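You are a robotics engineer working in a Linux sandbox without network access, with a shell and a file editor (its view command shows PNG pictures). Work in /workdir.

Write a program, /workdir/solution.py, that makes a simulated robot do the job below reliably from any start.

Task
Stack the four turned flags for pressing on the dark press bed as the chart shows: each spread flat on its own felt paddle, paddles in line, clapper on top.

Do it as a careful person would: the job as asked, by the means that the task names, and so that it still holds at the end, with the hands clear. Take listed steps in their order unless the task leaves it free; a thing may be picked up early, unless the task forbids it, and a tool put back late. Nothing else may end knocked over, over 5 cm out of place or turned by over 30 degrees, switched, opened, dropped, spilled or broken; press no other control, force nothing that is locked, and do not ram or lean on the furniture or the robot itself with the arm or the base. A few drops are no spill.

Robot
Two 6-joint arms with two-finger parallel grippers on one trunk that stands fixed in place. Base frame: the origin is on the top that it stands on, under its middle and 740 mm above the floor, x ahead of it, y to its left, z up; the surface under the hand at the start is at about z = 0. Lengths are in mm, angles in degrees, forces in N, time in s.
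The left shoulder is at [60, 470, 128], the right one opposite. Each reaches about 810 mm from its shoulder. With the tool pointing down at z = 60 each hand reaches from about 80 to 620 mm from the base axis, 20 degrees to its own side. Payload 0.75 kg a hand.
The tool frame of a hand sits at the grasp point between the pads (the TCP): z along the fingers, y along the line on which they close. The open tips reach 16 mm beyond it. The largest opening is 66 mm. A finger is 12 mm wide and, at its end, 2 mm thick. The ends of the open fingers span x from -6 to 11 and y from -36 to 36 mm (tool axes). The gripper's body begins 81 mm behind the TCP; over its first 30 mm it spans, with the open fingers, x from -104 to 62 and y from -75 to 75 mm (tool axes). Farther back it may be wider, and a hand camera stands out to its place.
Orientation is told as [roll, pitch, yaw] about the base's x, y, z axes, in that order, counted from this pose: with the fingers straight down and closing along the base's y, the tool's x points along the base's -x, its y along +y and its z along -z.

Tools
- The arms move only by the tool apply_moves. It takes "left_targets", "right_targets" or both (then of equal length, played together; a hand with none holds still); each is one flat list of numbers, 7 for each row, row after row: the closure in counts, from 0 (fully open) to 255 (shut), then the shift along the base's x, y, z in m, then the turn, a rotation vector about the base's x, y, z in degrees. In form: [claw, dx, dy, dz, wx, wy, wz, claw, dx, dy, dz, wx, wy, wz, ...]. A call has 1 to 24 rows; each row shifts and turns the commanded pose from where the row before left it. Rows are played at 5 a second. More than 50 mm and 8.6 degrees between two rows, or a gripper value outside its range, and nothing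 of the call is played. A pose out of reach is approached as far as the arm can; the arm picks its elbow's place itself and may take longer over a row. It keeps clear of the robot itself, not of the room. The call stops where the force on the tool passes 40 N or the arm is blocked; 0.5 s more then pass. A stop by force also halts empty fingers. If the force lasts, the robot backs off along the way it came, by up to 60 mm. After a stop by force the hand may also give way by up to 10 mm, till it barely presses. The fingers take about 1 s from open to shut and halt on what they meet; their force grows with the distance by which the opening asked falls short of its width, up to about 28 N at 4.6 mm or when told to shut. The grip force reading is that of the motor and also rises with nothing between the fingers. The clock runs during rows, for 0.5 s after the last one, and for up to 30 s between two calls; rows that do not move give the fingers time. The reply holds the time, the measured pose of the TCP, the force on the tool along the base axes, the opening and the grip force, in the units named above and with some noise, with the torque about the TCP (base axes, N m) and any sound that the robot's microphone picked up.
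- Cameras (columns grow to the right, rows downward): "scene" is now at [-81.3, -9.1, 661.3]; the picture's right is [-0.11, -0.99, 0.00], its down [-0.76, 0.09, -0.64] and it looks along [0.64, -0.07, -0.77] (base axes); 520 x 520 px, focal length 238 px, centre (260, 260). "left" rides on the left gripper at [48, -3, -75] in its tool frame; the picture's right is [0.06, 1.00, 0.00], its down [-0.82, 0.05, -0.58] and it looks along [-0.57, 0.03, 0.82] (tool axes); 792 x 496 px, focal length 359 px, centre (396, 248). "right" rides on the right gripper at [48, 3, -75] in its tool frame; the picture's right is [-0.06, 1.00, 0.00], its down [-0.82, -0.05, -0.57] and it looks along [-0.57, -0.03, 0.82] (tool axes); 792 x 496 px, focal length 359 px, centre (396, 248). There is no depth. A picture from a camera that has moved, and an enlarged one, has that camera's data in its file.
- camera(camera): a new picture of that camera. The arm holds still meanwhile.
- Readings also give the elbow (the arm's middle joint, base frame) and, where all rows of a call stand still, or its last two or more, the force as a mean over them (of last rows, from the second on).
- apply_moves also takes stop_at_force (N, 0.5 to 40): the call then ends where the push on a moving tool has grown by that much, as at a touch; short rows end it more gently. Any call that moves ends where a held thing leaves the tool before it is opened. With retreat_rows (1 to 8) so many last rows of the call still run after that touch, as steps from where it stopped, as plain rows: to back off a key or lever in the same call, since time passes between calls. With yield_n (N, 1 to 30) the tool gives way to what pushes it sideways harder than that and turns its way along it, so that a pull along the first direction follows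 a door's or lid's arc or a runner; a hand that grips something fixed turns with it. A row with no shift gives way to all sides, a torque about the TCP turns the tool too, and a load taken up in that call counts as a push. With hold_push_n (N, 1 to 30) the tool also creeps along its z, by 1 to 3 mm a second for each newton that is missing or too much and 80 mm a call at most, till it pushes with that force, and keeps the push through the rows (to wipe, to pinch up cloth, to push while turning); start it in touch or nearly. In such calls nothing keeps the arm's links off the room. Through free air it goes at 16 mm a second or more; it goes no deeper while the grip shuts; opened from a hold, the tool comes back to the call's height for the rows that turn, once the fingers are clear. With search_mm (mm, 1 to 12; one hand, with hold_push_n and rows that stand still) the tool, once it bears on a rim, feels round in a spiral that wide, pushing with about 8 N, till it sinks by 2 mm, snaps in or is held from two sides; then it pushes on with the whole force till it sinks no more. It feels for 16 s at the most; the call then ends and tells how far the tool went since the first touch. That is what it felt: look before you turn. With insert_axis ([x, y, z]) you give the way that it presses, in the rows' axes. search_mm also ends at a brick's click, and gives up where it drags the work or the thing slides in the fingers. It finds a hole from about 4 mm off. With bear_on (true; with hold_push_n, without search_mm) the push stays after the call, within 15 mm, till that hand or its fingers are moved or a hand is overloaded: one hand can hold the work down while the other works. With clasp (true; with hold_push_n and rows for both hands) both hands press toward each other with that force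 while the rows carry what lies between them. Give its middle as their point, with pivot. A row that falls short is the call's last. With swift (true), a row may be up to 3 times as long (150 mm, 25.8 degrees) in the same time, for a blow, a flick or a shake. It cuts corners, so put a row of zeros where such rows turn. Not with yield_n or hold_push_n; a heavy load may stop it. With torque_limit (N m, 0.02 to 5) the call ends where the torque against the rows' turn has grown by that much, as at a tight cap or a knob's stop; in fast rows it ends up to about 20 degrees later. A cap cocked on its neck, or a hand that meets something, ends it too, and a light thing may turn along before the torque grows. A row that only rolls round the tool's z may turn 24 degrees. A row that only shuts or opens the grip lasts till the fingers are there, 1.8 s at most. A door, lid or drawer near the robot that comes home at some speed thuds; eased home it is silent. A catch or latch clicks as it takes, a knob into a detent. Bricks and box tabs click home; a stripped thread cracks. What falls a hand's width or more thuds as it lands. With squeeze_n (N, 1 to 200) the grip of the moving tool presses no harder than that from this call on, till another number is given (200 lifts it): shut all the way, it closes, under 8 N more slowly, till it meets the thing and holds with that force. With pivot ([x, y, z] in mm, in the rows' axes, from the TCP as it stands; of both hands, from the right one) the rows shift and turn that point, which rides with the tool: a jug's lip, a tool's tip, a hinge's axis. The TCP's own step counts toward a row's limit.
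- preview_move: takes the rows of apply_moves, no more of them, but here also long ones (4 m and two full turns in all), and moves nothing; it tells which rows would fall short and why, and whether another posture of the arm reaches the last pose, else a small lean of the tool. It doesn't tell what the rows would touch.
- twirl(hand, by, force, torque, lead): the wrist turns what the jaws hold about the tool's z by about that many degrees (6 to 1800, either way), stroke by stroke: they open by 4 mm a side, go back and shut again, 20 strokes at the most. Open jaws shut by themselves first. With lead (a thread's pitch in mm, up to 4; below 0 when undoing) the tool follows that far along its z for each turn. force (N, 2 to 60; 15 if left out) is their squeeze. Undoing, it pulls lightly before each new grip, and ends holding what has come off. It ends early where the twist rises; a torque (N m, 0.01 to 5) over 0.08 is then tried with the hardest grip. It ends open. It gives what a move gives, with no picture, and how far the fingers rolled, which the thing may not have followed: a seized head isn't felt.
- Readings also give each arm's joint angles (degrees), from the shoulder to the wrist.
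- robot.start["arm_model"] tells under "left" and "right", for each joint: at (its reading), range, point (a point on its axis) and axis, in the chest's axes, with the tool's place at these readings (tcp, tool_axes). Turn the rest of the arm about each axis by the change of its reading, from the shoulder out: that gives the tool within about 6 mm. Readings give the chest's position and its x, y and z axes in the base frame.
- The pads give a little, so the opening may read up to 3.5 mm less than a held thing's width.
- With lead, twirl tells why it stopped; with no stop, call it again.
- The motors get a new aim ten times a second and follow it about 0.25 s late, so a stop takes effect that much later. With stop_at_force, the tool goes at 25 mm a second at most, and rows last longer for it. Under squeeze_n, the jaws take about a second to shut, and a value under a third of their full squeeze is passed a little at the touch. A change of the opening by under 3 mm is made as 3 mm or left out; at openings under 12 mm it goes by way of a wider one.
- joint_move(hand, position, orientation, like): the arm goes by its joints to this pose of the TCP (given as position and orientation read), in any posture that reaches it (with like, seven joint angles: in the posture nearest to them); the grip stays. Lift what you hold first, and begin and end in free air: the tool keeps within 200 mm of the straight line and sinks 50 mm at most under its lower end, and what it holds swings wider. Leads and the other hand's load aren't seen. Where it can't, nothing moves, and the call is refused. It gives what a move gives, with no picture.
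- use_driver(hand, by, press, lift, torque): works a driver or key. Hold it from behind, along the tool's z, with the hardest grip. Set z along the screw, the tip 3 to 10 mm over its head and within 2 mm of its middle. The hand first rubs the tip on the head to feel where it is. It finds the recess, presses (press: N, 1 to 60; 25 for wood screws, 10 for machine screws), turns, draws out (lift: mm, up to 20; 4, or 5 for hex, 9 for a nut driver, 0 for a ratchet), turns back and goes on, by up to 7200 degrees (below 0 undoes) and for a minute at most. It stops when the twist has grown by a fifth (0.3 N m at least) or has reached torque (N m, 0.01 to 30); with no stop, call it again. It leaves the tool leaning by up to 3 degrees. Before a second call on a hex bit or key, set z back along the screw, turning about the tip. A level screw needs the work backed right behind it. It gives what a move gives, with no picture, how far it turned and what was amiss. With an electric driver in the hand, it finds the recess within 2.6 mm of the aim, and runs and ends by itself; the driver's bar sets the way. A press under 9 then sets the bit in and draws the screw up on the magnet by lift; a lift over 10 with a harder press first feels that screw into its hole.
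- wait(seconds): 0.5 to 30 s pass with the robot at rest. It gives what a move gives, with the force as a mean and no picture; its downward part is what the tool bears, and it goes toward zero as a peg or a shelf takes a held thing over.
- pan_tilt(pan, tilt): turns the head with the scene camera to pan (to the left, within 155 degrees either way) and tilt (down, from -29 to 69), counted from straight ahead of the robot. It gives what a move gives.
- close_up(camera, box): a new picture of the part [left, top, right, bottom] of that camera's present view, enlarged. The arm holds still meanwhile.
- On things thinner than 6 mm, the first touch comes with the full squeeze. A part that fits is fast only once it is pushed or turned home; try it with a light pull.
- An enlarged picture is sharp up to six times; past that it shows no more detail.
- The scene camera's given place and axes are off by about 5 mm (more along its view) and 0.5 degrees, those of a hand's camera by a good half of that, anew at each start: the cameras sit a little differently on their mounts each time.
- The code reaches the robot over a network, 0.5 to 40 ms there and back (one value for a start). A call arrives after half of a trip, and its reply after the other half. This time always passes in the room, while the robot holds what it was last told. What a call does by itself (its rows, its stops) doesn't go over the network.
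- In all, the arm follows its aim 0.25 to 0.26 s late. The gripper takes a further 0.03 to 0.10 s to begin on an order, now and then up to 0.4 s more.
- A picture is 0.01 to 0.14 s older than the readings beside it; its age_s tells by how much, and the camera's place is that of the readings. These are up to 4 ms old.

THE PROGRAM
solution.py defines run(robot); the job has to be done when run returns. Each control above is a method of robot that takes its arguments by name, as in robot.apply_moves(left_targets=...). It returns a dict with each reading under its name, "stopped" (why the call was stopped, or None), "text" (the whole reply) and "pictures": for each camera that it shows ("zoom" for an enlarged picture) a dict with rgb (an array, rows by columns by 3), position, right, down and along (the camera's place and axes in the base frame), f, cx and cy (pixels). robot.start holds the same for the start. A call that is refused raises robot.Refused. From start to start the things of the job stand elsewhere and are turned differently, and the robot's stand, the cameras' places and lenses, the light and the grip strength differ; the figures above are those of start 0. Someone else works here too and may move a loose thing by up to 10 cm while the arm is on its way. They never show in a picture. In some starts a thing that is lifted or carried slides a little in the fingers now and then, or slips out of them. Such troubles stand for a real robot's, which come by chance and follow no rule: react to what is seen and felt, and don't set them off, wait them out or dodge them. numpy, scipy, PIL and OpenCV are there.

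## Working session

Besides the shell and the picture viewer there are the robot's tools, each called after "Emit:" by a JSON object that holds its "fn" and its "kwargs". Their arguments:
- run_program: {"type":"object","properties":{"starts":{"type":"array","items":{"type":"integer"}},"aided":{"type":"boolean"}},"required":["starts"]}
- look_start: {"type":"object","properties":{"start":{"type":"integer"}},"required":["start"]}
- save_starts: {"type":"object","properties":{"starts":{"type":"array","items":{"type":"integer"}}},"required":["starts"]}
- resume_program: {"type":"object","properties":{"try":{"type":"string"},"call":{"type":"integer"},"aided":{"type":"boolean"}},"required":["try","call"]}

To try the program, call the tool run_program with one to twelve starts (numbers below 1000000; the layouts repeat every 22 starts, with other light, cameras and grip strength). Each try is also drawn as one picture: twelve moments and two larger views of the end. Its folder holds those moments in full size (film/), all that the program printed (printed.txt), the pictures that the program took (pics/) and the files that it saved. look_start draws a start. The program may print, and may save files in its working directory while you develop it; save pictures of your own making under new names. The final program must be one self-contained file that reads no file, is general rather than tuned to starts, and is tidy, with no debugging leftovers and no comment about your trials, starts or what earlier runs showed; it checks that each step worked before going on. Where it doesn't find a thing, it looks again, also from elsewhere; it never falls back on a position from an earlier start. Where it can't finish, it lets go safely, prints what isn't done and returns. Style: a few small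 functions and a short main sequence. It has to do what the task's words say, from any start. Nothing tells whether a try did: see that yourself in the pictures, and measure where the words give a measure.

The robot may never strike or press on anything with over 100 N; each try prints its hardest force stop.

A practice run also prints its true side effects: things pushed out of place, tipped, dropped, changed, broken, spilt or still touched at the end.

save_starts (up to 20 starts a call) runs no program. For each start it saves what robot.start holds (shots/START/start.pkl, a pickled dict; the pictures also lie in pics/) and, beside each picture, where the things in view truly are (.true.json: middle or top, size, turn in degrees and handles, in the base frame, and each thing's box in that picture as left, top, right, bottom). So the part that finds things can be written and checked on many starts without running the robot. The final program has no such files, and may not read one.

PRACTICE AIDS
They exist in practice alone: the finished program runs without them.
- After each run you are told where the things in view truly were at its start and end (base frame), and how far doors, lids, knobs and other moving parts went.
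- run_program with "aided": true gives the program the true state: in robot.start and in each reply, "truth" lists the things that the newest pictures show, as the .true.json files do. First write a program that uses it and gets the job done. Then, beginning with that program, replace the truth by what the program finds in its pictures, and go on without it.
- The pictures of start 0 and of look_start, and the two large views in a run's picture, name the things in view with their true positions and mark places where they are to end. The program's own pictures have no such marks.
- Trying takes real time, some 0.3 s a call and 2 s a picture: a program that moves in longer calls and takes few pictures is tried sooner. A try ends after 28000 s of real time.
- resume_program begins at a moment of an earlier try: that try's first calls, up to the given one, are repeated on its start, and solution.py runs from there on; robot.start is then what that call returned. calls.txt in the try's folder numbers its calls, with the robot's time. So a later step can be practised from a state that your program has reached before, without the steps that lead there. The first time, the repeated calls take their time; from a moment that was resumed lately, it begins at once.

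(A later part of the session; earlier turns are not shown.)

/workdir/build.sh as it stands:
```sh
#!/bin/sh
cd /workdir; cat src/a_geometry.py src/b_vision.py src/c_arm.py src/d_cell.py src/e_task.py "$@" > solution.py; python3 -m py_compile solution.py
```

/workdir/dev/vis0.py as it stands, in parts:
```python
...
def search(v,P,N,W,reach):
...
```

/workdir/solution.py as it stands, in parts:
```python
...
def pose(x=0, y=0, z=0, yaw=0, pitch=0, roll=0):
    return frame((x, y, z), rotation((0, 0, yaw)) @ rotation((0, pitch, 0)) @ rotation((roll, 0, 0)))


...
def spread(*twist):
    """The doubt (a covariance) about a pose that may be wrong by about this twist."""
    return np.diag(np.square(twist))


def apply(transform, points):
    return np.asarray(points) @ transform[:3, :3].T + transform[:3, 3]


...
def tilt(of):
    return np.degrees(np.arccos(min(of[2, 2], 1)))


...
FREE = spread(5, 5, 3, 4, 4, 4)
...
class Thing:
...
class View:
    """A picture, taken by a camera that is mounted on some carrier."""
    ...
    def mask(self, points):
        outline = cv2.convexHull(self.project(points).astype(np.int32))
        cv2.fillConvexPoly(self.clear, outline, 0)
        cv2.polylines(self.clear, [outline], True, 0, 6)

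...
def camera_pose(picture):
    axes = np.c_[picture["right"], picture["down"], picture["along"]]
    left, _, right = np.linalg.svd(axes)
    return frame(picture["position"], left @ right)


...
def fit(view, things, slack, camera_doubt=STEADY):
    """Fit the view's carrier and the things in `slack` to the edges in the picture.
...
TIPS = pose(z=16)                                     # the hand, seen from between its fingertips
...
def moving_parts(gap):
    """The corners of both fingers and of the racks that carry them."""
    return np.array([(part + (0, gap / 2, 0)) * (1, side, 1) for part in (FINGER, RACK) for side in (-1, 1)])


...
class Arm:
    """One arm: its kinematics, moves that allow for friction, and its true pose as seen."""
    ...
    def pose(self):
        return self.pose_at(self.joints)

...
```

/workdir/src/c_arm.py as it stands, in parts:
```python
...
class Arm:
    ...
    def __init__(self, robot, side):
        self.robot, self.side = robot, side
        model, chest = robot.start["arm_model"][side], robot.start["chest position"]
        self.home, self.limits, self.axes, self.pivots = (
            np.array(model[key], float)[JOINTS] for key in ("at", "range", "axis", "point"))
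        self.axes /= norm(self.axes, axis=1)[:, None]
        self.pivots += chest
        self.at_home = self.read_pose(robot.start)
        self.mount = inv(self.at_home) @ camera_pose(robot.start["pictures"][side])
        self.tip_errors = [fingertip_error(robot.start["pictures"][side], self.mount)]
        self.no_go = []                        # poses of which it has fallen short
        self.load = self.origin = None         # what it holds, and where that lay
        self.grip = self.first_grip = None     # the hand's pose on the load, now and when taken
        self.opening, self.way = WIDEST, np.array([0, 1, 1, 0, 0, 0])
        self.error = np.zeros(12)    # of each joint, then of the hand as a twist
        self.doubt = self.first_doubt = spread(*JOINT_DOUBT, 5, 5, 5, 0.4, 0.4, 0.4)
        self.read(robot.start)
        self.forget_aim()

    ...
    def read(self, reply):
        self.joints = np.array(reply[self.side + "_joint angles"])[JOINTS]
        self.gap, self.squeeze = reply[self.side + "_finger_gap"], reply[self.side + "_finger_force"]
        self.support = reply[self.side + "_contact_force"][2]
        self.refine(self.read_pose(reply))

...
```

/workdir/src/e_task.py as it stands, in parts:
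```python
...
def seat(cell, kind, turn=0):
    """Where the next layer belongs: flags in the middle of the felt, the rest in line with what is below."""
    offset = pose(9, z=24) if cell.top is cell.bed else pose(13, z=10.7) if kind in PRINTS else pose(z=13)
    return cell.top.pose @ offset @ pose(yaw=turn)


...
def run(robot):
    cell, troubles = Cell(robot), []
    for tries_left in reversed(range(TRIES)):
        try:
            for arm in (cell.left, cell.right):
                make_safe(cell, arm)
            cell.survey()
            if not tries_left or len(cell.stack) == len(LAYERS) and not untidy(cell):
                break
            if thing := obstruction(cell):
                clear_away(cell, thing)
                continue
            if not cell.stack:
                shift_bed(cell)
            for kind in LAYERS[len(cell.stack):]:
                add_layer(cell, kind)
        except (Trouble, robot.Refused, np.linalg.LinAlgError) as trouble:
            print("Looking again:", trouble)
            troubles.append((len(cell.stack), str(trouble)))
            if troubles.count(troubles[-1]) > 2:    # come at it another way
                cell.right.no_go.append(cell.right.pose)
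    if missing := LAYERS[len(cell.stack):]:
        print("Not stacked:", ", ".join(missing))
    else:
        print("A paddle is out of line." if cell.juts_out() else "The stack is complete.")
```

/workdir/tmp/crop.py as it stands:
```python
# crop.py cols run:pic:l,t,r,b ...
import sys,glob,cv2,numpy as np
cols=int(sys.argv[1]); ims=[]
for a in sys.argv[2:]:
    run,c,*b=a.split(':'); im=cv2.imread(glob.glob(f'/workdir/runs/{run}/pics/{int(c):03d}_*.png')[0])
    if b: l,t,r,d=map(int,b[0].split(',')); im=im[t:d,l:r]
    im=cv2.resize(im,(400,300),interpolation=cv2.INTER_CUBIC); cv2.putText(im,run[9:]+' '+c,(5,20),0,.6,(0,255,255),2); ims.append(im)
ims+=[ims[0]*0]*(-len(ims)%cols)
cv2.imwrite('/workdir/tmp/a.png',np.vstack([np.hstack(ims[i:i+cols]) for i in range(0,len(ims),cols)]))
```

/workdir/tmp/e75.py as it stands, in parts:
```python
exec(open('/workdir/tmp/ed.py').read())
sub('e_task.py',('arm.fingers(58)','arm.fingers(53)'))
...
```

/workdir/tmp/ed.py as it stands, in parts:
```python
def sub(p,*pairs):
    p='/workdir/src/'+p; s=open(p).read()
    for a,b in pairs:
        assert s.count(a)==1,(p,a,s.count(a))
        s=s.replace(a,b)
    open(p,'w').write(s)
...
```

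View /workdir/tmp/a.png

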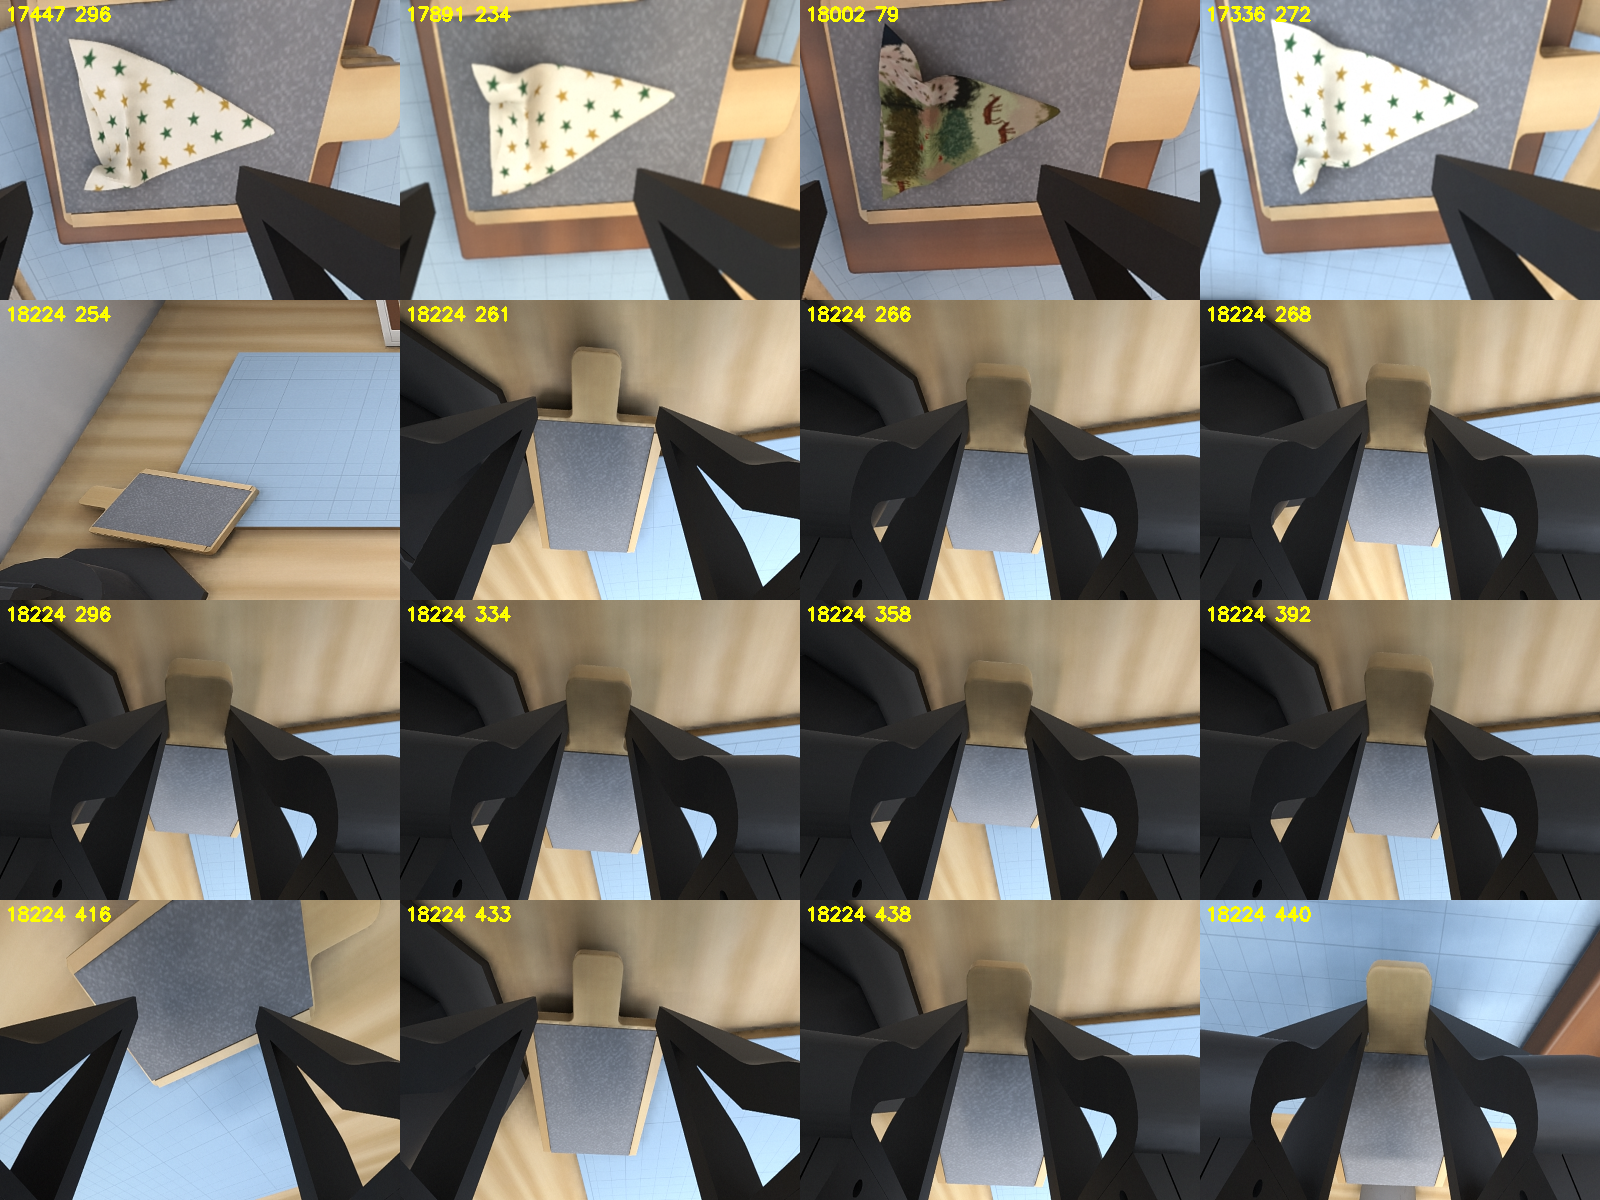

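Emit:
{"fn": "save_starts", "kwargs": {"starts": [18224,17114]}}

```text
shots/18224: start.pkl, pics/000_scene.true.json, pics/000_right.true.json, pics/000_left.true.json
shots/17114: start.pkl, pics/000_scene.true.json, pics/000_right.true.json, pics/000_left.true.json
```

```bash
cd /workdir && cat runs/071_start18224/pics/266_left.json | head -c 700; echo; cat tmp/mkres2.py; cat tmp/p2c.py; wc -l dev/hook.py; cat dev/hook.py | cut -c1-200 | head -70
```

```text
{"position": [236.8, 547.6, 156.0], "right": [0.9956, -0.0899, -0.0256], "down": [-0.0579, -0.8086, 0.5855], "along": [-0.0734, -0.5814, -0.8102], "f": 359.4, "cx": 396.0, "cy": 248.0, "age_s": 0.045}
# resume state from the truth: mkres2.py START LAYERS_DONE
import sys,base64,zlib
st,n=sys.argv[1],int(sys.argv[2])
open('/workdir/dev/e18.py','w').write('import base64,zlib\nSTATE=%r\nN=%d\n'%(base64.b64encode(zlib.compress(open(f'/workdir/shots/{st}/start.pkl','rb').read())),n)+'''
S=pickle.loads(zlib.decompress(base64.b64decode(STATE))); _init=Cell.__init__
def init(c,robot):
    robot.start=S; _init(c,robot); r=robot.wait(seconds=0.5)
    for a in (c.left,c.right): a.read(r); a.forget_aim(); a.opening=66 if a.gap>60 else a.gap
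    v=c.overview(); c.find_board(v,SCENE_DOUBT); c.scene_camera=v.carrier; c.find_bed(v)
    robot.camera(camera='scene'); T=LOG.T; bed=[t for t in T if t.kind=='bed'][0]
    shift=pose(*(c.bed.place-bed.place)*(1,1,0))
    P=sorted([t for t in T if t.kind=='paddle' and t.place[2]>30],key=lambda t:t.place[2])
    for i,k in enumerate(LAYERS[:N]):
        p=shift@P[i//2].pose
        if k=='paddle': c.stack.append(Thing(k,p))
        else:
            F=[t for t in T if t.kind==k]
            c.stack.append(Thing(k,pose(*(shift@F[0].pose)[:2,3],p[2,3]+10.7,heading(F[0].pose)) if F else p@pose(13,z=10.7),CREASED[k]))
    c.pinched=set(LAYERS[1:N+1:2]); c.bed_pushed=42
Cell.__init__=init
''')
import sys,glob
run=sys.argv[1]; pics=sorted(f.split('/')[-1] for f in glob.glob(f'/workdir/runs/{run}/pics/*.png') if not f.split('/')[-1].startswith('000'))
calls=[l.split() for l in open(f'/workdir/runs/{run}/calls.txt')]; cam=[c for c in calls if c[-1] in('camera','close_up')]
print(len(pics),len(cam),[(p,c[0]) for p,c in zip(pics,cam) if p[:3] in sys.argv[2:]])
84 dev/hook.py


import pickle
np.set_printoptions(precision=1,suppress=True,linewidth=200)
SYM=dict(bed=90,clapper=180,board=180)
def true_things(r):
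    T=[]
    for t in r.get('truth',[]):
        c=np.array(t['centre'],float); nm=t['name']
        if 'paddle' in nm: o=Thing('paddle',pose(c[0],c[1],c[2]-7,t['yaw']+90)@pose(18))
        elif 'bed' in nm: o=Thing('bed',pose(c[0],c[1],c[2]-12,t['yaw']))
        elif 'board' in nm: o=Thing('board',pose(c[0],c[1],0,t['yaw']+90))
        elif 'clapper' in nm: o=Thing('clapper',pose(c[0],c[1],c[2]-28,t['yaw']+90))
        elif 'flag' in nm:
            C=np.array(t['own_corners'][:3]); m=C.mean(0); d=m-C[2]; o=Thing(nm.split()[1],pose(m[0],m[1],m[2]-1,np.degrees(np.arctan2(d[1],d[0]))))
        else: continue
        o.raw=t; T.append(o)
    return T
class Log:
    def __init__(s,robot): s.r=robot; s.start=robot.start; s.Refused=robot.Refused; s.log=[('start',{},robot.start)]; s.last=robot.start; s.f=open('dev.txt','w'); s.T=true_things(robot.start); s.looks
    def __getattr__(s,n):
        def f(**k):
            r=getattr(s.r,n)(**k); s.log.append((n,k,r)); s.last=r if 'time_s' in r else s.last
            if r.get('pictures'): s.T=true_things(r)
            if r.get('stopped') or r.get('sound'): s.say('!!',r.get('stopped'),r.get('sound'))
            return r
        return f
    def say(s,*a): print(len(s.log)-1,'t%.0f'%s.last['time_s'],*a,file=s.f,flush=True)
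    def save(s): pickle.dump(s.log,open('log.pkl','wb')); pickle.dump(s.looks,open('looks.pkl','wb'))
def brief(p): return '(%.0f %.0f %.0f|%.0f t%.1f)'%(*p[:3,3],heading(p),tilt(p))
def versus(rb,t):
    O=[o for o in rb.T if o.kind==t.kind]
    if not O: return ''
    o=min(O,key=lambda o:norm(o.place-t.place)); e=t.place-o.place
    return 'err[%.0f %.0f %.0f|%.0f] T%s %s'%(*e,wrapped(heading(t.pose)-heading(o.pose),SYM.get(t.kind,360)),o.raw.get('tilt',''),o.raw.get('lies_open',''))
def wrap(owner,name,after=None,before=None):
    old=owner[name] if isinstance(owner,dict) else getattr(owner,name)
    def new(*a,**k):
        c=before(*a,**k) if before else None
        try: r=old(*a,**k)
        except Trouble as e: LOG.say('  xx',name,e); raise
        if after: after(c,r,*a,**k)
        return r
    owner.__setitem__(name,new) if isinstance(owner,dict) else setattr(owner,name,new)
def keep(c,arm,view,target):
    LOG.looks.append(dict(call=len(LOG.log)-1,side=arm.side,carrier=view.carrier,mount=view.mount,gap=arm.gap,target=c.things.index(target) if target in c.things else None,things=[(t.kind,t.pose,t.mat
def looked(p,v,c,arm,target=None):
    target=target or arm.load; keep(c,arm,v,target); O=c.besides(target)
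    LOG.say('  look',arm.side[0],between(p,arm.pose),'%d/%d'%(sum(t.matched for t in O),sum(t.shown for t in O)),*([target.kind,'%d/%d'%(target.matched,target.shown),brief(target.pose),versus(LOG,targ
wrap(Cell,'look',looked,lambda c,arm,target=None:arm.pose)
wrap(Cell,'survey',lambda p,r,c:LOG.say('survey stack',len(c.stack),*[t.kind[:3]+brief(t.pose) for t in c.things]))
wrap(Arm,'move',lambda n,r,a,h,*x,**k:LOG.say('    move',a.side[0],brief(h),'n%d'%(len(LOG.log)-n),between(a.pose,h),'F',np.array(LOG.last[a.side+'_contact_force']).round()),lambda *a,**k:len(LOG.log)
wrap(Arm,'press',lambda n,r,a,*x,**k:LOG.say('    press',brief(a.pose),'gap',a.gap,'F',LOG.last[a.side+'_contact_force']))
wrap(Arm,'follow',lambda n,r,a,h,st,*x,**k:LOG.say('      step',brief(h),between(a.pose,h)[:3],'Fz',a.support) if st==4 else 0)
G=globals()
for nm in ('move_rigid','move_flag','slide'):
    wrap(G,nm,None,lambda c,arm,t,g,goal,nm=nm:LOG.say(nm,arm.side,t.kind,brief(t.pose),'grip',brief(g),'to',brief(goal() if callable(goal) else goal)))
wrap(G,'take_hold',lambda p,r,arm,*a:LOG.say('  hold gap',arm.gap))
wrap(G,'check_load',lambda p,r,c,arm:LOG.say('  grip change',between(p,arm.grip),'gap',arm.gap),lambda c,arm:arm.grip)
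wrap(G,'add_layer',lambda p,r,c,kind:LOG.say('DONE',kind,len(c.stack)))
wrap(G,'pat_down',None,lambda c,a,t:LOG.say('pat_down'))
wrap(G,'inspect',None,lambda c,t:LOG.say('inspect',t.kind))
wrap(G,'shift_bed',lambda p,r,c:LOG.say('shift_bed',c.bed_pushed,brief(c.bed.pose)) if c.bed_pushed else 0)
wrap(G,'misfit',lambda p,r,c,t:LOG.say('  seated',r.max()<1,between(np.eye(4),inv(seat(c,t.kind))@t.pose)) if norm(t.place-c.top.place)<80 else 0)
def flagtruth(name):
    O=[t for t in LOG.T if t.kind==name]; P=[t for t in LOG.T if t.kind=='paddle']
    if not O or not P: return '?'
    o=O[0]; P=min(P,key=lambda t:norm(t.place-o.place+(0,0,13)))
    return '%s %s'%(apply(inv(P.pose),o.raw['own_corners'][:3]).round().astype(int).tolist(),o.raw['lies_open'])
wrap(Cell,'locate',lambda p,r,c,arm,t:LOG.say('  RES',t.kind,flagtruth(t.kind),'%d/%d'%(t.matched,t.shown)) if t.kind in PRINTS and t.place[2]>30 else 0)
```

```bash
cd /workdir && cat > tmp/inhand.py <<'E'
import sys,json,pickle,glob
sys.path.insert(0,'/workdir')
from solution import *
np.set_printoptions(precision=1,suppress=True,linewidth=200)
def load(run,n):
    f=glob.glob(f'/workdir/runs/{run}/pics/{n:03d}_*.png')[0]; p=json.load(open(f[:-3]+'json')); p['rgb']=cv2.imread(f)[...,::-1].copy(); return p
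def setup(st,side):
    class R: pass
    R.start=pickle.load(open(f'/workdir/shots/{st}/start.pkl','rb')); return Arm(R,side)
def view_of(arm,p,gap):
    hand=camera_pose(p)@inv(arm.mount)
    v=View(p,hand,pose(*-np.median(arm.tip_errors,0))@arm.mount)
    for part in moving_parts(gap): v.mask(apply(hand,part))
    return v,hand
def ang(g): # x y z, roll pitch yaw
    return np.r_[g[:3,3],np.degrees(cv2.Rodrigues(g[:3,:3])[0].ravel())]
if __name__=='__main__':
    run='071_start18224'; arm=setup(18224,'left')
    for n in (261,291,329,353,387,433):
        v,hand=view_of(arm,load(run,n),66); best=None
        for pitch in (0,12,24,35):
            t=Thing('paddle',hand@inv(pose(-82,0,3)@pose(yaw=180,pitch=pitch)@TIPS@pose(z=25)))
            q=fit(v,[t],{t:FREE*2})[2][t]
            if not best or t.matched>best[0]: best=t.matched,t.shown,q
        print(n,best[:2],'hand',hand[:3,3],'tilt %.1f'%tilt(hand),'paddle',best[2][:3,3],'tilt %.1f'%tilt(best[2]),'in hand',ang(pose(yaw=180)@inv(hand)@best[2]))
    for n in (266,268,296,298,334,358,392,438,440):
        v,hand=view_of(arm,load(run,n),29); res=[]
        for pitch in range(0,50,4):
            t=Thing('felt',hand@inv(pose(-85,0,4)@pose(yaw=180,pitch=pitch)@TIPS))
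            q=fit(v,[t],{t:spread(3,3,3,3,3,3)})[2][t]; res.append((t.matched,t.shown,pitch,q))
        m,s,pitch,q=max(res,key=lambda r:r[0])
        print(n,m,s,pitch,'tilt %.1f'%tilt(q),'tips on paddle',apply(inv(q)@hand,(0,0,-16)),'rot',ang(pose(yaw=180)@inv(hand)@q)[3:],[r[0] for r in res])
E
python3 tmp/inhand.py
```

```text
261 (np.int64(24), np.int64(52)) hand [233.  498.6  58.1] tilt 1.5 paddle [244.1 583.8  -6.3] tilt 12.2 in hand [ 86.6   1.7 -63.5   0.   11.4  -0.3]
291 (np.int64(24), np.int64(53)) hand [229.2 498.1  54.7] tilt 1.5 paddle [238.8 576.4 -23.8] tilt 24.4 in hand [ 80.1   0.1 -77.3   0.6  23.5  -0.1]
329 (np.int64(23), np.int64(52)) hand [229.4 496.4  54.1] tilt 1.6 paddle [237.5 582.   -9.1] tilt 13.5 in hand [ 86.8   1.  -62.1  -0.4  12.6  -0.2]
353 (np.int64(23), np.int64(52)) hand [226.8 495.9  55.9] tilt 1.7 paddle [234.8 582.3  -8.3] tilt 13.1 in hand [ 88.    0.5 -62.6   0.7  11.8  -0.4]
387 (np.int64(23), np.int64(52)) hand [227.4 496.8  56.6] tilt 1.7 paddle [234.9 583.4  -7.8] tilt 12.7 in hand [ 88.1   1.  -62.7   0.3  11.5  -0.1]
433 (np.int64(25), np.int64(57)) hand [234.5 486.6  55.9] tilt 1.4 paddle [238.5 556.3 -36.1] tilt 35.0 in hand [ 70.5   0.8 -91.4   0.7  34.4  -0.4]
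266 4 30 36 tilt 37.6 tips on paddle [-86.1   0.1   2.5] rot [-0.  36.7  0.1] [np.int64(2), np.int64(2), np.int64(2), np.int64(2), np.int64(2), np.int64(2), np.int64(2), np.int64(2), np.int64(3), np.int64(4), np.int64(4), np.int64(4), np.int64(4)]
268 3 29 28 tilt 29.4 tips on paddle [-86.2  -0.1   2.8] rot [-0.  28.6 -0.1] [np.int64(2), np.int64(2), np.int64(2), np.int64(1), np.int64(2), np.int64(2), np.int64(2), np.int64(3), np.int64(3), np.int64(3), np.int64(3), np.int64(3), np.int64(3)]
296 3 28 28 tilt 30.3 tips on paddle [-87.   -0.    1.9] rot [-0. 29. -0.] [np.int64(1), np.int64(1), np.int64(1), np.int64(1), np.int64(1), np.int64(1), np.int64(2), np.int64(3), np.int64(2), np.int64(2), np.int64(2), np.int64(2), np.int64(2)]
298 3 31 40 tilt 42.7 tips on paddle [-86.9  -0.4   0.8] rot [ 0.  41.5 -0.3] [np.int64(2), np.int64(2), np.int64(2), np.int64(2), np.int64(2), np.int64(2), np.int64(2), np.int64(2), np.int64(2), np.int64(2), np.int64(3), np.int64(2), np.int64(2)]
334 3 28 20 tilt 21.2 tips on paddle [-86.2  -0.2   3.3] rot [-0.  20.4 -0.1] [np.int64(2), np.int64(2), np.int64(2), np.int64(2), np.int64(2), np.int64(3), np.int64(3), np.int64(3), np.int64(3), np.int64(3), np.int64(3), np.int64(3), np.int64(3)]
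358 2 28 16 tilt 17.8 tips on paddle [-87.    0.5   3.2] rot [ 0.  16.5  0.3] [np.int64(1), np.int64(1), np.int64(1), np.int64(1), np.int64(2), np.int64(2), np.int64(2), np.int64(2), np.int64(2), np.int64(2), np.int64(2), np.int64(2), np.int64(1)]
392 2 28 32 tilt 35.3 tips on paddle [-88.2   0.7  -0.3] rot [-0.1 34.   0.6] [np.int64(0), np.int64(0), np.int64(0), np.int64(0), np.int64(0), np.int64(1), np.int64(1), np.int64(1), np.int64(2), np.int64(2), np.int64(2), np.int64(2), np.int64(2)]
438 6 31 44 tilt 46.3 tips on paddle [-86.8   0.    0.5] rot [-0.1 45.6  0.1] [np.int64(5), np.int64(5), np.int64(5), np.int64(5), np.int64(5), np.int64(5), np.int64(5), np.int64(5), np.int64(5), np.int64(5), np.int64(5), np.int64(6), np.int64(6)]
440 7 31 44 tilt 46.9 tips on paddle [-86.8   0.3   0.5] rot [-0.1 45.6  0.3] [np.int64(5), np.int64(5), np.int64(6), np.int64(6), np.int64(6), np.int64(6), np.int64(6), np.int64(6), np.int64(6), np.int64(6), np.int64(6), np.int64(7), np.int64(7)]
```

```bash
cd /workdir && sed -i 's/pose(yaw=180,pitch=pitch)/pose(pitch=pitch)/g; s/pose(yaw=180)@inv(hand)/inv(hand)/g; s/for pitch in (0,12,24,35)/for pitch in (-12,-6,0,6,12)/; s/range(0,50,4)/range(-20,21,4)/; s/\[r\[0\] for r in res\]/[int(r[0]) for r in res]/; s/best\[:2\]/np.array(best[:2])/' tmp/inhand.py && python3 tmp/inhand.py
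```

```text
261 [144 167] hand [233.  498.6  58.1] tilt 1.5 paddle [216.1 417.9  12.4] tilt 2.3 in hand [ 81.9  -2.3 -46.8  -0.2  -1.1  -0.2]
291 [139 166] hand [229.2 498.1  54.7] tilt 1.5 paddle [216.6 416.9  12. ] tilt 2.2 in hand [ 81.5   0.2 -43.9  -0.2  -0.8   0.1]
329 [143 165] hand [229.4 496.4  54.1] tilt 1.6 paddle [216.8 416.   11.7] tilt 2.1 in hand [ 80.8  -1.6 -43.6  -0.2  -0.6  -0.1]
353 [138 165] hand [226.8 495.9  55.9] tilt 1.7 paddle [215.4 415.6  11.9] tilt 2.4 in hand [ 80.2  -1.  -45.6  -0.3  -0.7  -0.1]
387 [141 165] hand [227.4 496.8  56.6] tilt 1.7 paddle [216.  416.5  11.9] tilt 2.4 in hand [ 80.2  -1.2 -46.3  -0.4  -0.6  -0.1]
433 [144 167] hand [234.5 486.6  55.9] tilt 1.4 paddle [224.4 404.4  12.2] tilt 2.1 in hand [ 82.4  -0.9 -44.4  -0.4  -0.7   0.1]
266 27 27 -12 tilt 8.7 tips on paddle [-83.4  -0.1   5. ] rot [0.8 9.4 0.4] [9, 25, 27, 26, 23, 13, 7, 7, 7, 7, 7]
268 25 25 -16 tilt 11.3 tips on paddle [-83.2   0.1   4.7] rot [ 1.1 12.1  0.8] [8, 25, 25, 25, 15, 7, 7, 7, 7, 7, 7]
296 23 24 -20 tilt 13.7 tips on paddle [-82.6  -1.2   6.1] rot [ 1.1 14.9  0.1] [23, 23, 21, 14, 7, 7, 7, 7, 8, 7, 7]
298 23 23 -20 tilt 14.8 tips on paddle [-82.8  -0.    6.3] rot [ 1.4 16.   0.6] [23, 23, 12, 7, 7, 7, 7, 7, 7, 7, 7]
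334 26 26 -12 tilt 9.1 tips on paddle [-84.   -0.6   4.1] rot [0.9 9.8 0.1] [9, 13, 26, 25, 25, 7, 7, 7, 7, 7, 7]
358 22 23 -20 tilt 16.7 tips on paddle [-83.6  -0.    6.3] rot [ 1.4 18.   0.8] [22, 20, 13, 7, 7, 7, 7, 7, 8, 7, 7]
392 23 25 -16 tilt 11.5 tips on paddle [-82.5  -1.2   8.3] rot [ 1.1 12.7  0. ] [16, 23, 20, 13, 7, 7, 7, 7, 7, 7, 7]
438 27 27 0 tilt 2.8 tips on paddle [-83.1  -0.5   4.7] rot [ 0.1 -1.7  0.1] [9, 9, 9, 7, 26, 27, 27, 25, 7, 7, 7]
440 27 27 0 tilt 3.7 tips on paddle [-83.1  -0.4   4.7] rot [ 0.1 -1.7  0.1] [9, 9, 9, 7, 26, 27, 26, 26, 11, 7, 7]
```

```bash
cd /workdir && cp -r src src_bak_071 && python3 - <<'E'
exec(open('/workdir/tmp/ed.py').read())
sub('e_task.py',("""                cell.right.no_go.append(cell.right.pose)
""","""                for arm in (cell.left, cell.right):
                    arm.no_go.append(arm.pose)
"""))
sub('c_arm.py',("# poses of which it has fallen short","# poses at which it has had trouble"))
E
diff -r src src_bak_071; python3 tmp/p2c.py 071_start18224 250 254 256 259; python3 tmp/mkres2.py 18224 6 && ./build.sh dev/hook.py dev/e18.py && cat tmp/sum.sh
```

```text
diff -r src/c_arm.py src_bak_071/c_arm.py
49c49
<         self.no_go = []                        # poses at which it has had trouble
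---
>         self.no_go = []                        # poses of which it has fallen short
diff -r src/e_task.py src_bak_071/e_task.py
428,429c428
<                 for arm in (cell.left, cell.right):
<                     arm.no_go.append(arm.pose)
---
>                 cell.right.no_go.append(cell.right.pose)
119 119 [('250_right.png', '220'), ('254_zoom.png', '223'), ('256_zoom.png', '225'), ('259_left.png', '227')]
#!/bin/bash
# brief account of runs
for d in /workdir/runs/$1*; do echo "== $(basename $d)"; grep -E "xx|!!|Error|slide |pat_|shift|smooth|clear_" $d/dev.txt | grep -v "xx add_layer\|xx move_flag\|xx move_rigid" | uniq -f2 | cut -c1-${2:-120} | head -${3:-30}; grep -E "VAR|length" $d/dev.txt | uniq | awk '{printf "%s ", $4}'; echo; grep DONE $d/dev.txt | tail -1; grep END $d/dev.txt; done
```

Emit:
{"fn": "resume_program", "kwargs": {"try": "071_start18224", "call": 222, "aided": true}}

```text
start 18224: the program ran to its end; ended at 567 s after 193 calls; force stops 0; side effects: none; picture: runs/073_start18224/film.png
truly, at the start (base frame, mm): felt paddle middle [283.0, -28.0, 19.0], turned -91.0 degrees; felt paddle middle [285.0, 102.0, 19.0], turned -91.0 degrees; felt paddle middle [285.0, 256.0, 19.0], turned 100.0 degrees; felt paddle middle [217.0, 442.0, 19.0], turned 166.0 degrees; turned deer flag middle [394.0, -505.0, 1.0], its own corners [[420.0, -543.0, 1.0], [420.0, -467.0, 1.0], [320.0, -505.0, 1.0], [320.0, -505.0, 1.0]], 100% lying open; turned holly flag middle [267.0, -396.0, 1.0], its own corners [[291.0, -435.0, 1.0], [294.0, -360.0, 1.0], [193.0, -393.0, 0.0], [193.0, -393.0, 0.0]], 100% lying open; turned star flag middle [395.0, -394.0, 1.0], its own corners [[422.0, -432.0, 1.0], [420.0, -356.0, 1.0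], [322.0, -394.0, 0.0], [322.0, -394.0, 0.0]], 100% lying open; turned forest flag middle [259.0, -521.0, 1.0], its own corners [[272.0, -565.0, 1.0], [295.0, -493.0, 1.0], [189.0, -500.0, 0.0], [189.0, -500.0, 0.0]], 100% lying open; wooden clapper middle [449.0, 34.0, 40.0], turned -1.0 degrees; dark press bed middle [325.0, -221.0, 24.0], turned -11.0 degrees
truly, at the end (base frame, mm): felt paddle middle [317.0, -220.0, 43.0], turned -101.0 degrees; felt paddle middle [318.0, -221.0, 56.0], turned -100.0 degrees; felt paddle middle [318.0, -220.0, 69.0], turned -100.0 degrees; felt paddle middle [326.0, -225.0, 83.0], turned -103.0 degrees; wooden clapper middle [344.0, -226.0, 118.0], turned 78.0 degrees; dark press bed middle [325.0, -221.0, 24.0], turned -11.0 degrees
Looking again: no hand can get at the paddle
Looking again: the paddle has slipped in the fingers
While putting back: the paddle has slipped in the fingers
Looking again: the paddle has slipped in the fingers
While putting back: the paddle has slipped in the fingers
The stack is complete.
```

```bash
cd /workdir && grep -v "step\|    move" runs/073_start18224/dev.txt | cut -c1-170 | head -90
```

```text
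10 t287 survey stack 6 boa(344 72 -0|-0 t0.0) bed(329 -216 12|-11 t0.0) pad(339 -219 36|-11 t0.0) dee(358 -223 47|1 t0.0) pad(340 -219 49|-10 t0.0) hol(360 -223 60|-8 t0.
10 t287   xx add_layer no hand can get at the paddle
13 t287 survey stack 6 boa(344 72 -0|-0 t0.0) bed(329 -216 12|-11 t0.0) pad(339 -219 36|-11 t0.0) dee(358 -223 47|1 t0.0) pad(340 -219 49|-10 t0.0) hol(360 -223 60|-8 t0.
13 t287 move_rigid left paddle (208 432 12|-103 t0.0) grip (-82 0 19|0 t0.0) to (238 0 12|180 t0.0)
15 t339   look l [-3.3  9.5  5.2  1.8 -0.3 -3.5] 121/135 paddle 156/176 (209 427 12|-103 t1.6) err[-4 3 -0|1] T0 
17 t340   look l [-1.2  0.4 -0.5 -0.  -0.1  0.1] 75/89 paddle 148/171 (209 426 13|-103 t1.3) err[-4 2 1|1] T0 
20 t344   hold gap 29.2
22 t345   xx look the paddle has slipped in the fingers
22 t345   xx check_load the paddle has slipped in the fingers
22 t345   xx move_rigid the paddle has slipped in the fingers
22 t345   xx add_layer the paddle has slipped in the fingers
24 t346   xx look the paddle has slipped in the fingers
24 t346   xx check_load the paddle has slipped in the fingers
29 t352     press (226 504 34|-102 t0.1) gap 29.2 F [2.2, 0.0, 5.2]
37 t361 survey stack 6 boa(344 72 -0|-0 t0.0) bed(329 -216 12|-11 t0.0) pad(339 -219 36|-11 t0.0) dee(358 -223 47|1 t0.0) pad(340 -219 49|-10 t0.0) hol(360 -223 60|-8 t0.
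37 t361 move_rigid left paddle (207 430 12|-102 t0.0) grip (-82 0 19|0 t0.0) to (238 0 12|180 t0.0)
39 t379   look l [-1.2  3.2  2.5  0.2 -0.3 -0.1] 123/137 paddle 160/180 (207 427 12|-102 t1.1) err[-4 3 -0|1] T0 
41 t381   look l [-0.8  0.8 -0.5 -0.1 -0.1  0. ] 72/86 paddle 146/172 (207 426 12|-102 t0.8) err[-4 2 0|1] T0 
44 t384   hold gap 29.2
46 t385   xx look the paddle has slipped in the fingers
46 t385   xx check_load the paddle has slipped in the fingers
46 t385   xx move_rigid the paddle has slipped in the fingers
46 t385   xx add_layer the paddle has slipped in the fingers
48 t386   xx look the paddle has slipped in the fingers
48 t386   xx check_load the paddle has slipped in the fingers
56 t395     press (223 505 31|-102 t0.1) gap 29.2 F [3.6, -0.2, 4.8]
64 t404 survey stack 6 boa(344 72 -0|-0 t0.0) bed(329 -216 12|-11 t0.0) pad(339 -219 36|-11 t0.0) dee(358 -223 47|1 t0.0) pad(340 -219 49|-10 t0.0) hol(360 -223 60|-8 t0.
64 t404 move_rigid left paddle (207 428 12|-101 t0.0) grip (-82 0 19|0 t0.0) to (238 0 12|180 t0.0)
66 t422   look l [-0.3  0.2  0.2 -0.  -0.1 -0. ] 126/140 paddle 159/180 (207 425 13|-102 t1.0) err[-5 3 1|0] T0 
68 t424   look l [-0.3  0.  -0.2  0.  -0.1 -0. ] 76/90 paddle 145/172 (207 423 13|-102 t0.6) err[-6 2 1|0] T0 
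72 t428   hold gap 29.2
74 t429   look l [-0.2  0.5 -0.   0.   0.   0. ] 78/92 paddle 28/32 (208 421 59|-101 t4.5) err[-5 3 -0|1] T5 
74 t429   grip change [-3.6 -0.7 -1.4 -0.3 -4.6 -0.7] gap 29.2
76 t434   look l [-1.5 -1.9  1.8 -0.3  0.2  0.1] 66/80 paddle 20/31 (237 1 60|-180 t1.3) err[-5 13 4|1] T1 
76 t434   grip change [ 2.3  0.4  1.6  0.3  0.4 -0. ] gap 29.2
81 t438   look l [-0.8 -0.2 -1.8 -0.1  0.  -0.1] 52/66 paddle 20/31 (237 0 22|-180 t0.4) err[-6 10 5|1] T2 
81 t438   grip change [-0.1 -0.  -0.1  0.  -0.  -0. ] gap 29.2
85 t442     press (320 1 38|179 t4.1) gap 29.2 F [3.5, -5.0, 3.5]
89 t445   look l [ 3.2 -1.4 -2.5 -0.9 -0.3  0. ] 94/110 paddle 173/180 (239 -2 12|180 t0.4) err[-4 6 0|1] T0 
95 t454 move_rigid right paddle (239 -2 12|180 t0.0) grip (-82 0 19|180 t0.0) to (340 -218 75|-10 t0.0)
98 t460   look r [ 0.4  8.1 -0.6  0.4  2.3 -4.5] 148/184 paddle 73/73 (246 -5 11|180 t0.7) err[3 4 -1|1] T0 
100 t461   look r [ 0.7 -0.7  0.3  0.1  0.3 -0.1] 146/169 paddle 64/64 (248 -4 12|180 t1.0) err[5 4 -0|1] T0 
103 t465   hold gap 29.2
105 t466   look r [ 0.3  1.4  0.5  0.  -0.   0.1] 97/119 paddle 32/32 (249 -7 94|179 t0.9) err[6 5 1|1] T1 
105 t466   grip change [ 0.4 -0.3  0.   0.1  0.   0.4] gap 29.2
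108 t474   look r [-1.8 -0.9  0.2  0.   0.  -0.1] 57/71 paddle 32/32 (339 -219 110|-10 t0.9) err[2 9 -0|1] T2 
108 t474   grip change [-0.  -0.   0.1  0.  -0.2  0. ] gap 29.2
112 t477   look r [ 1.3 -2.  -0.6 -0.1 -0.  -0.1] 61/78 paddle 32/32 (338 -220 90|-10 t0.3) err[1 10 -0|1] T3 
112 t477   grip change [-0.  0. -0.  0. -0.  0.] gap 29.2
120 t484     press (260 -203 93|170 t0.5) gap 29.2 F [-1.4, -1.6, 3.9]
124 t487   look r [ 0.6 -1.2  0.7  0.5  0.   0.5] 166/180 paddle 65/65 (340 -218 77|-10 t2.2) err[6 8 -2|1] T4 
124 t487   seated True [ 0.3 -0.3  0.   0.   0.   0.3]
124 t487 DONE paddle 7
124 t487 move_flag right forest (260 -514 -0|-17 t0.1) grip (10 0 16|90 t0.0) to (353 -221 86|-10 t0.0)
127 t493   look r [-2.7 -5.7  1.6 -0.4 -1.2  0. ] 198/215 forest 62/68 (263 -514 -0|-17 t0.0) err[11 6 0|0] T 1.0
129 t494   look r [-1.6  0.4 -0.2 -0.  -0.1 -0.1] 92/106 forest 58/62 (263 -514 -0|-17 t0.0) err[11 5 0|0] T 1.0
135 t500     press (273 -517 20|73 t0.3) gap 29.9 F [2.7, -0.5, 9.9]
136 t503     press (273 -517 20|73 t0.2) gap 6.4 F [-0.3, 0.4, 8.0]
136 t503   hold gap 6.4
138 t506   look r [-4.5  0.3 -2.2 -0.4  0.4  0.1] 118/183 forest 58/62 (261 -514 171|-17 t0.8) err[-6 11 24|2] T 0.62
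138 t506   grip change [0. 0. 0. 0. 0. 0.] gap 6.2
140 t510   look r [-0.8  0.1  2.6  0.9 -0.3 -0.3] 210/260 forest 58/62 (288 -211 170|-10 t0.6) err[-12 9 21|2] T 0.56
140 t510   grip change [0. 0. 0. 0. 0. 0.] gap 6.2
146 t518   look r [-2.1 -0.6 -2.5  0.5  0.2 -0.3] 385/432 forest 64/66 (362 -224 86|-6 t0.0) err[4 8 -4|1] T 1.0
146 t518   RES forest [[48, -32, 15], [42, 42, 15], [-47, -5, 13]] 1.0 64/66
146 t518   seated True [-0.5  2.2  0.   0.   0.   5.6]
146 t518   length 89 (17 2 11|5 t0.0)
146 t518 DONE forest 8
146 t518 move_rigid right clapper (450 41 12|90 t0.0) grip (-9 0 51|0 t35.0) to (349 -223 88|168 t0.0)
149 t522   look r [-2.  -1.2  0.5 -0.1  0.1 -0.1] 268/284 clapper 56/63 (450 42 12|90 t0.0) err[1 8 0|1] T0 
152 t523   look r [-2.1 -0.4  1.  -0.1 -0.1 -0. ] 248/264 clapper 55/63 (450 42 12|90 t0.1) err[1 8 -0|1] T0 
158 t529   hold gap 23.7
161 t532   look r [-2.4 -0.2  0.8  0.1  0.1 -0.1] 161/177 clapper 55/63 (446 41 108|90 t1.1) err[1 6 -1|1] T1 
161 t532   grip change [0. 0. 0. 0. 0. 0.] gap 23.7
163 t536   look r [ 0.  -1.6 -1.3 -0.2 -0.1 -0.1] 179/195 clapper 55/63 (346 -223 128|168 t2.0) err[-1 2 0|0] T2 
163 t536   grip change [0. 0. 0. 0. 0. 0.] gap 23.7
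168 t539   look r [-1.5 -1.6  0.3 -0.   0.  -0. ] 184/200 clapper 55/63 (347 -225 103|168 t0.4) err[2 2 -1|0] T0 
168 t539   grip change [0. 0. 0. 0. 0. 0.] gap 23.7
181 t551     press (357 -226 139|168 t34.7) gap 23.7 F [-2.0, -1.9, 2.2]
182 t553     press (357 -225 139|169 t34.8) gap 23.7 F [3.2, 0.4, 9.8]
186 t556   look r [-14.   -0.1 -15.5   0.2   0.9   0.1] 218/257 clapper 37/58 (354 -230 88|169 t0.1) err[10 -4 -2|1] T1 
186 t556   seated True [   5.7   -5.8    0.     0.     0.  -179.5]
186 t556 DONE clapper 9
192 t567 survey stack 9 boa(344 72 -0|-0 t0.0) bed(329 -216 12|-11 t0.0) pad(339 -219 36|-11 t0.0) dee(358 -223 47|1 t0.0) pad(340 -219 49|-10 t0.0) hol(360 -223 60|-8 t0
193 t567 END p[ 1  0 13  1] p[ 1  1 26  1] p[10 -4 40 -2] c[ 10  -1  54 179] deer? holly? star? forest?
```

```bash
cd /workdir && ls runs/073_start18224/pics | grep png | tail -14 | tr '\n' ' '; python3 tmp/crop.py 3 071_start18224:234:250,0,700,300 071_start18224:239:200,0,650,300 071_start18224:250:250,0,700,300; grep "step\|    move" runs/073_start18224/dev.txt | awk '$1>=108 && $1<=186' | cut -c1-130 | tail -42
```

```text
391_right.png 401_right.png 403_right.png 409_right.png 412_right.png 415_right.png 425_right.png 427_right.png 432_right.png 450_right.png 455_zoom.png 456_zoom.png 457_zoom.png 458_scene.png 111 t477     move r (260 -204 107|170 t0.2) n3 [ 0.3  0.6 -0.4  0.1 -0.2 -0. ] F [ 1. -2.  3.]
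113 t478     move r (260 -204 102|170 t0.2) n1 [ 0.4 -0.8 -0.7  0.1 -0.2 -0.1] F [1. 1. 3.]
114 t479       step (260 -204 97|170 t0.2) [ 0.  -1.2  0.8] Fz 2.7
115 t480       step (260 -204 95|170 t0.2) [ 0.  -1.1 -0.7] Fz 3.8
116 t480       step (260 -204 94|170 t0.2) [ 0.2 -1.2 -0.3] Fz 3.7
117 t481       step (260 -204 93|170 t0.2) [ 0.3 -1.1 -0.9] Fz 4.4
118 t482       step (260 -204 92|170 t0.2) [ 0.2 -1.  -1.9] Fz 5.1
119 t482       step (260 -204 91|170 t0.2) [ 0.2 -1.  -1.8] Fz 9.0
122 t486     move r (259 -203 152|170 t0.5) n1 [-1.3  0.6 -2.7 -0.4  0.2 -0.1] F [ 0.  0. -5.]
125 t492     move r (270 -517 133|73 t0.1) n1 [ 1.3 -1.2 -1.7  0.1 -0.1 -0.4] F [-4.  3. -1.]
126 t493     move r (270 -517 91|73 t0.1) n1 [ 1.6  0.6 -1.7  0.   0.3  0.2] F [0. 1. 4.]
128 t494     move r (272 -517 41|73 t0.0) n1 [-0.1 -0.2  0.2  0.1  0.3  0.2] F [ 0. -2.  4.]
131 t496     move r (273 -517 27|73 t0.0) n1 [-1.  -1.   0.1 -0.2 -0.3  0.2] F [1. 2. 3.]
132 t497       step (273 -517 22|73 t0.0) [-0.9  0.2  0.1] Fz 4.3
133 t498       step (273 -517 20|73 t0.0) [-0.9  0.6  0.2] Fz 6.1
134 t498       step (273 -517 19|73 t0.0) [-0.7  0.5 -0.7] Fz 8.6
137 t506     move r (273 -517 190|73 t0.2) n1 [ 0.4  0.4 -0.7 -0.1  0.7 -0.1] F [ 1. -0. -5.]
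139 t510     move r (299 -212 190|80 t0.2) n1 [-0.9  1.4  0.4  0.1 -0.6  0.2] F [-5. -6. -3.]
141 t513     move r (368 -224 125|80 t0.2) n1 [ 0.8 -1.3  0.3 -0.2 -0.  -0.3] F [-5. -3.  0.]
142 t514       step (363 -223 114|80 t0.2) [-1.9  1.   1.3] Fz 4.2
144 t517     move r (363 -223 173|81 t0.5) n1 [ 0.1  0.3  2.4  0.2 -0.4  0.2] F [ 1.  1. -4.]
147 t521     move r (450 -11 133|90 t35.0) n1 [ 0.3  0.9  1.9  0.5 -0.  -0. ] F [-8. -8. -1.]
148 t522     move r (450 -11 125|90 t35.0) n1 [ 0.1 -0.4  0.9  0.2  0.1 -0.1] F [-0. -1.  2.]
150 t523     move r (450 18 113|90 t35.0) n1 [-1.   0.9 -0.4  0.1 -0.2 -0. ] F [-10. -10.  -2.]
151 t523     move r (450 18 84|90 t35.0) n1 [ 0.6 -0.  -0.4  0.1  0.   0.2] F [1. 1. 3.]
157 t528     move r (450 33 63|90 t35.0) n4 [ 1.   0.3  2.4  0.2 -0.2 -0.1] F [-1. -2. -3.]
160 t532     move r (450 33 168|90 t34.8) n2 [ 1.  -0.1  8.1  0.9 -0.7 -0.1] F [15. 15.  0.]
162 t536     move r (358 -225 168|168 t35.0) n1 [ -0.7  -1.8 -11.6  -0.4  -1.9   0.1] F [11.  6. -3.]
167 t539     move r (358 -225 154|168 t35.0) n4 [ 0.3 -0.1 -0.7  0.3 -0.  -0. ] F [10.  5. -2.]
171 t542     move r (358 -225 149|168 t35.0) n3 [-0.   0.1 -1.  -0.2  0.2  0. ] F [-2. -0. -1.]
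172 t543       step (358 -225 144|168 t35.0) [-0.5  0.6 -3.1] Fz 1.5
173 t544       step (358 -225 142|168 t35.0) [-0.8  0.7 -3.5] Fz 1.9
174 t544       step (358 -225 141|168 t35.0) [-0.6  0.6 -2.6] Fz 1.4
175 t545       step (358 -225 140|168 t35.0) [ 0.1  0.8 -2.1] Fz 0.4
176 t546       step (358 -225 139|168 t35.0) [ 0.2  1.  -2.1] Fz -0.9
177 t547       step (358 -225 138|168 t35.0) [ 0.2  1.  -3. ] Fz -1.3
178 t548       step (358 -225 137|168 t35.0) [ 0.1  0.7 -3.1] Fz 2.0
179 t548       step (358 -225 136|168 t35.0) [ 0.1  0.6 -3.9] Fz 1.0
180 t550       step (358 -225 135|168 t35.0) [ 0.1  0.6 -4.2] Fz 6.9
184 t556     move r (391 -232 188|169 t34.8) n1 [-0.6  0.4 -3.4 -0.4  0.4 -0.1] F [-10.  -5.  -4.]
```

View /workdir/tmp/a.png

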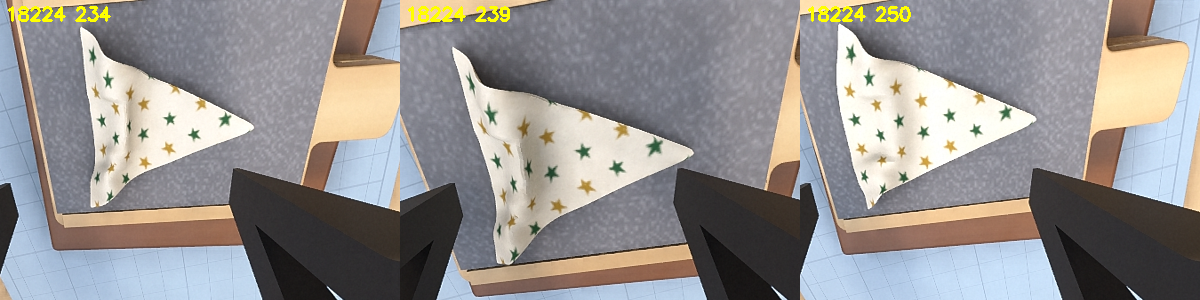

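```bash
cd /workdir && cat > tmp/tl.py <<'E'
import glob,re,numpy as np
rows=[]
for d in sorted(glob.glob('runs/0[56]*/dev.txt')+glob.glob('runs/073*/dev.txt')):
    L=open(d).read().splitlines()
    end=[l for l in L if ' END ' in l]
    if not end: continue
    P=[np.array(x.split(),float) for x in re.findall(r'p\[([^\]]*)\]',end[-1])]
    if len(P)!=3: continue
    P=[np.zeros(4)]+P; last={}
    for i,l in enumerate(L):
        m=re.search(r'DONE paddle (\d)',l)
        if m and int(m[1])>1:
            k=int(m[1])//2; looks=[x for x in L[max(i-6,0):i] if ' look ' in x and 'paddle' in x]; seat=[x for x in L[max(i-3,0):i] if 'seated' in x]
            if not looks or not seat: continue
            m2=re.search(r'paddle (\d+)/(\d+) \((\S+) (\S+) (\S+)\|\S+ t([\d.]+)\) err\[.*?\] T(\d+)',looks[-1])
            if not m2: continue
            s=np.array(re.search(r'\[(.*)\]',seat[-1])[1].split(),float)
            last[k]=(d[5:-8],k,int(m2[2]),float(m2[6]),int(m2[7]),np.hypot(*s[:2]),np.hypot(*(P[k]-P[k-1])[:2]),(P[k]-P[k-1])[2])
    rows+=last.values()
A=np.array([r[2:] for r in rows],float); print(len(A))
for T in range(0,7):
    B=A[A[:,2]==T]
    if len(B): print('true tilt',T,'n',len(B),'seen tilt',np.percentile(B[:,1],(10,50,90)).round(1),'final offset',np.percentile(B[:,4],(50,90,100)).round(1),'spacing>13:',(B[:,5]>13).sum())
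for lo,hi in((0,1),(1,1.5),(1.5,2),(2,2.5),(2.5,9)):
    B=A[(A[:,1]>=lo)&(A[:,1]<hi)]
    if len(B): print('seen',lo,hi,'n',len(B),'true',np.bincount(B[:,2].astype(int)),'final offset',np.percentile(B[:,4],(50,90,100)).round(1))
for r in rows:
    if r[6]>5.5: print(r[:5],np.round(r[5:],1))
E
python3 tmp/tl.py
```

```text
216
true tilt 0 n 140 seen tilt [0.1 0.4 1. ] final offset [  1.4   3.  658.2] spacing>13: 3
true tilt 1 n 69 seen tilt [0.7 1.2 1.7] final offset [1.  2.8 3.6] spacing>13: 6
true tilt 2 n 6 seen tilt [1.8 2.  2.4] final offset [2.6 5.2 6.3] spacing>13: 3
true tilt 4 n 1 seen tilt [2.2 2.2 2.2] final offset [10.3 10.3 10.3] spacing>13: 1
seen 0 1 n 136 true [120  16] final offset [  1.4   3.  658.2]
seen 1 1.5 n 57 true [20 37] final offset [  1.    2.2 214.4]
seen 1.5 2 n 18 true [ 0 15  3] final offset [1.4 3.2 6.3]
seen 2 2.5 n 4 true [0 1 2 0 1] final offset [ 3.2  8.4 10.3]
seen 2.5 9 n 1 true [0 0 1] final offset [3. 3. 3.]
('050_start45', 1, 100, 1.9, 2) [ 4.6  6.3 13. ]
('050_start46', 1, 175, 0.9, 0) [  3.2 652.   24. ]
('057_start10898', 1, 180, 0.2, 0) [  2.5 658.2  24. ]
('060_start10898', 3, 175, 0.2, 0) [ 0.8 13.4 13. ]
('068_start14112', 1, 180, 1.0, 0) [  4.1 214.4   0. ]
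('068_start14223', 1, 176, 0.4, 0) [  0.7 239.3  24. ]
('073_start18224', 3, 65, 2.2, 4) [ 0.4 10.3 14. ]
```

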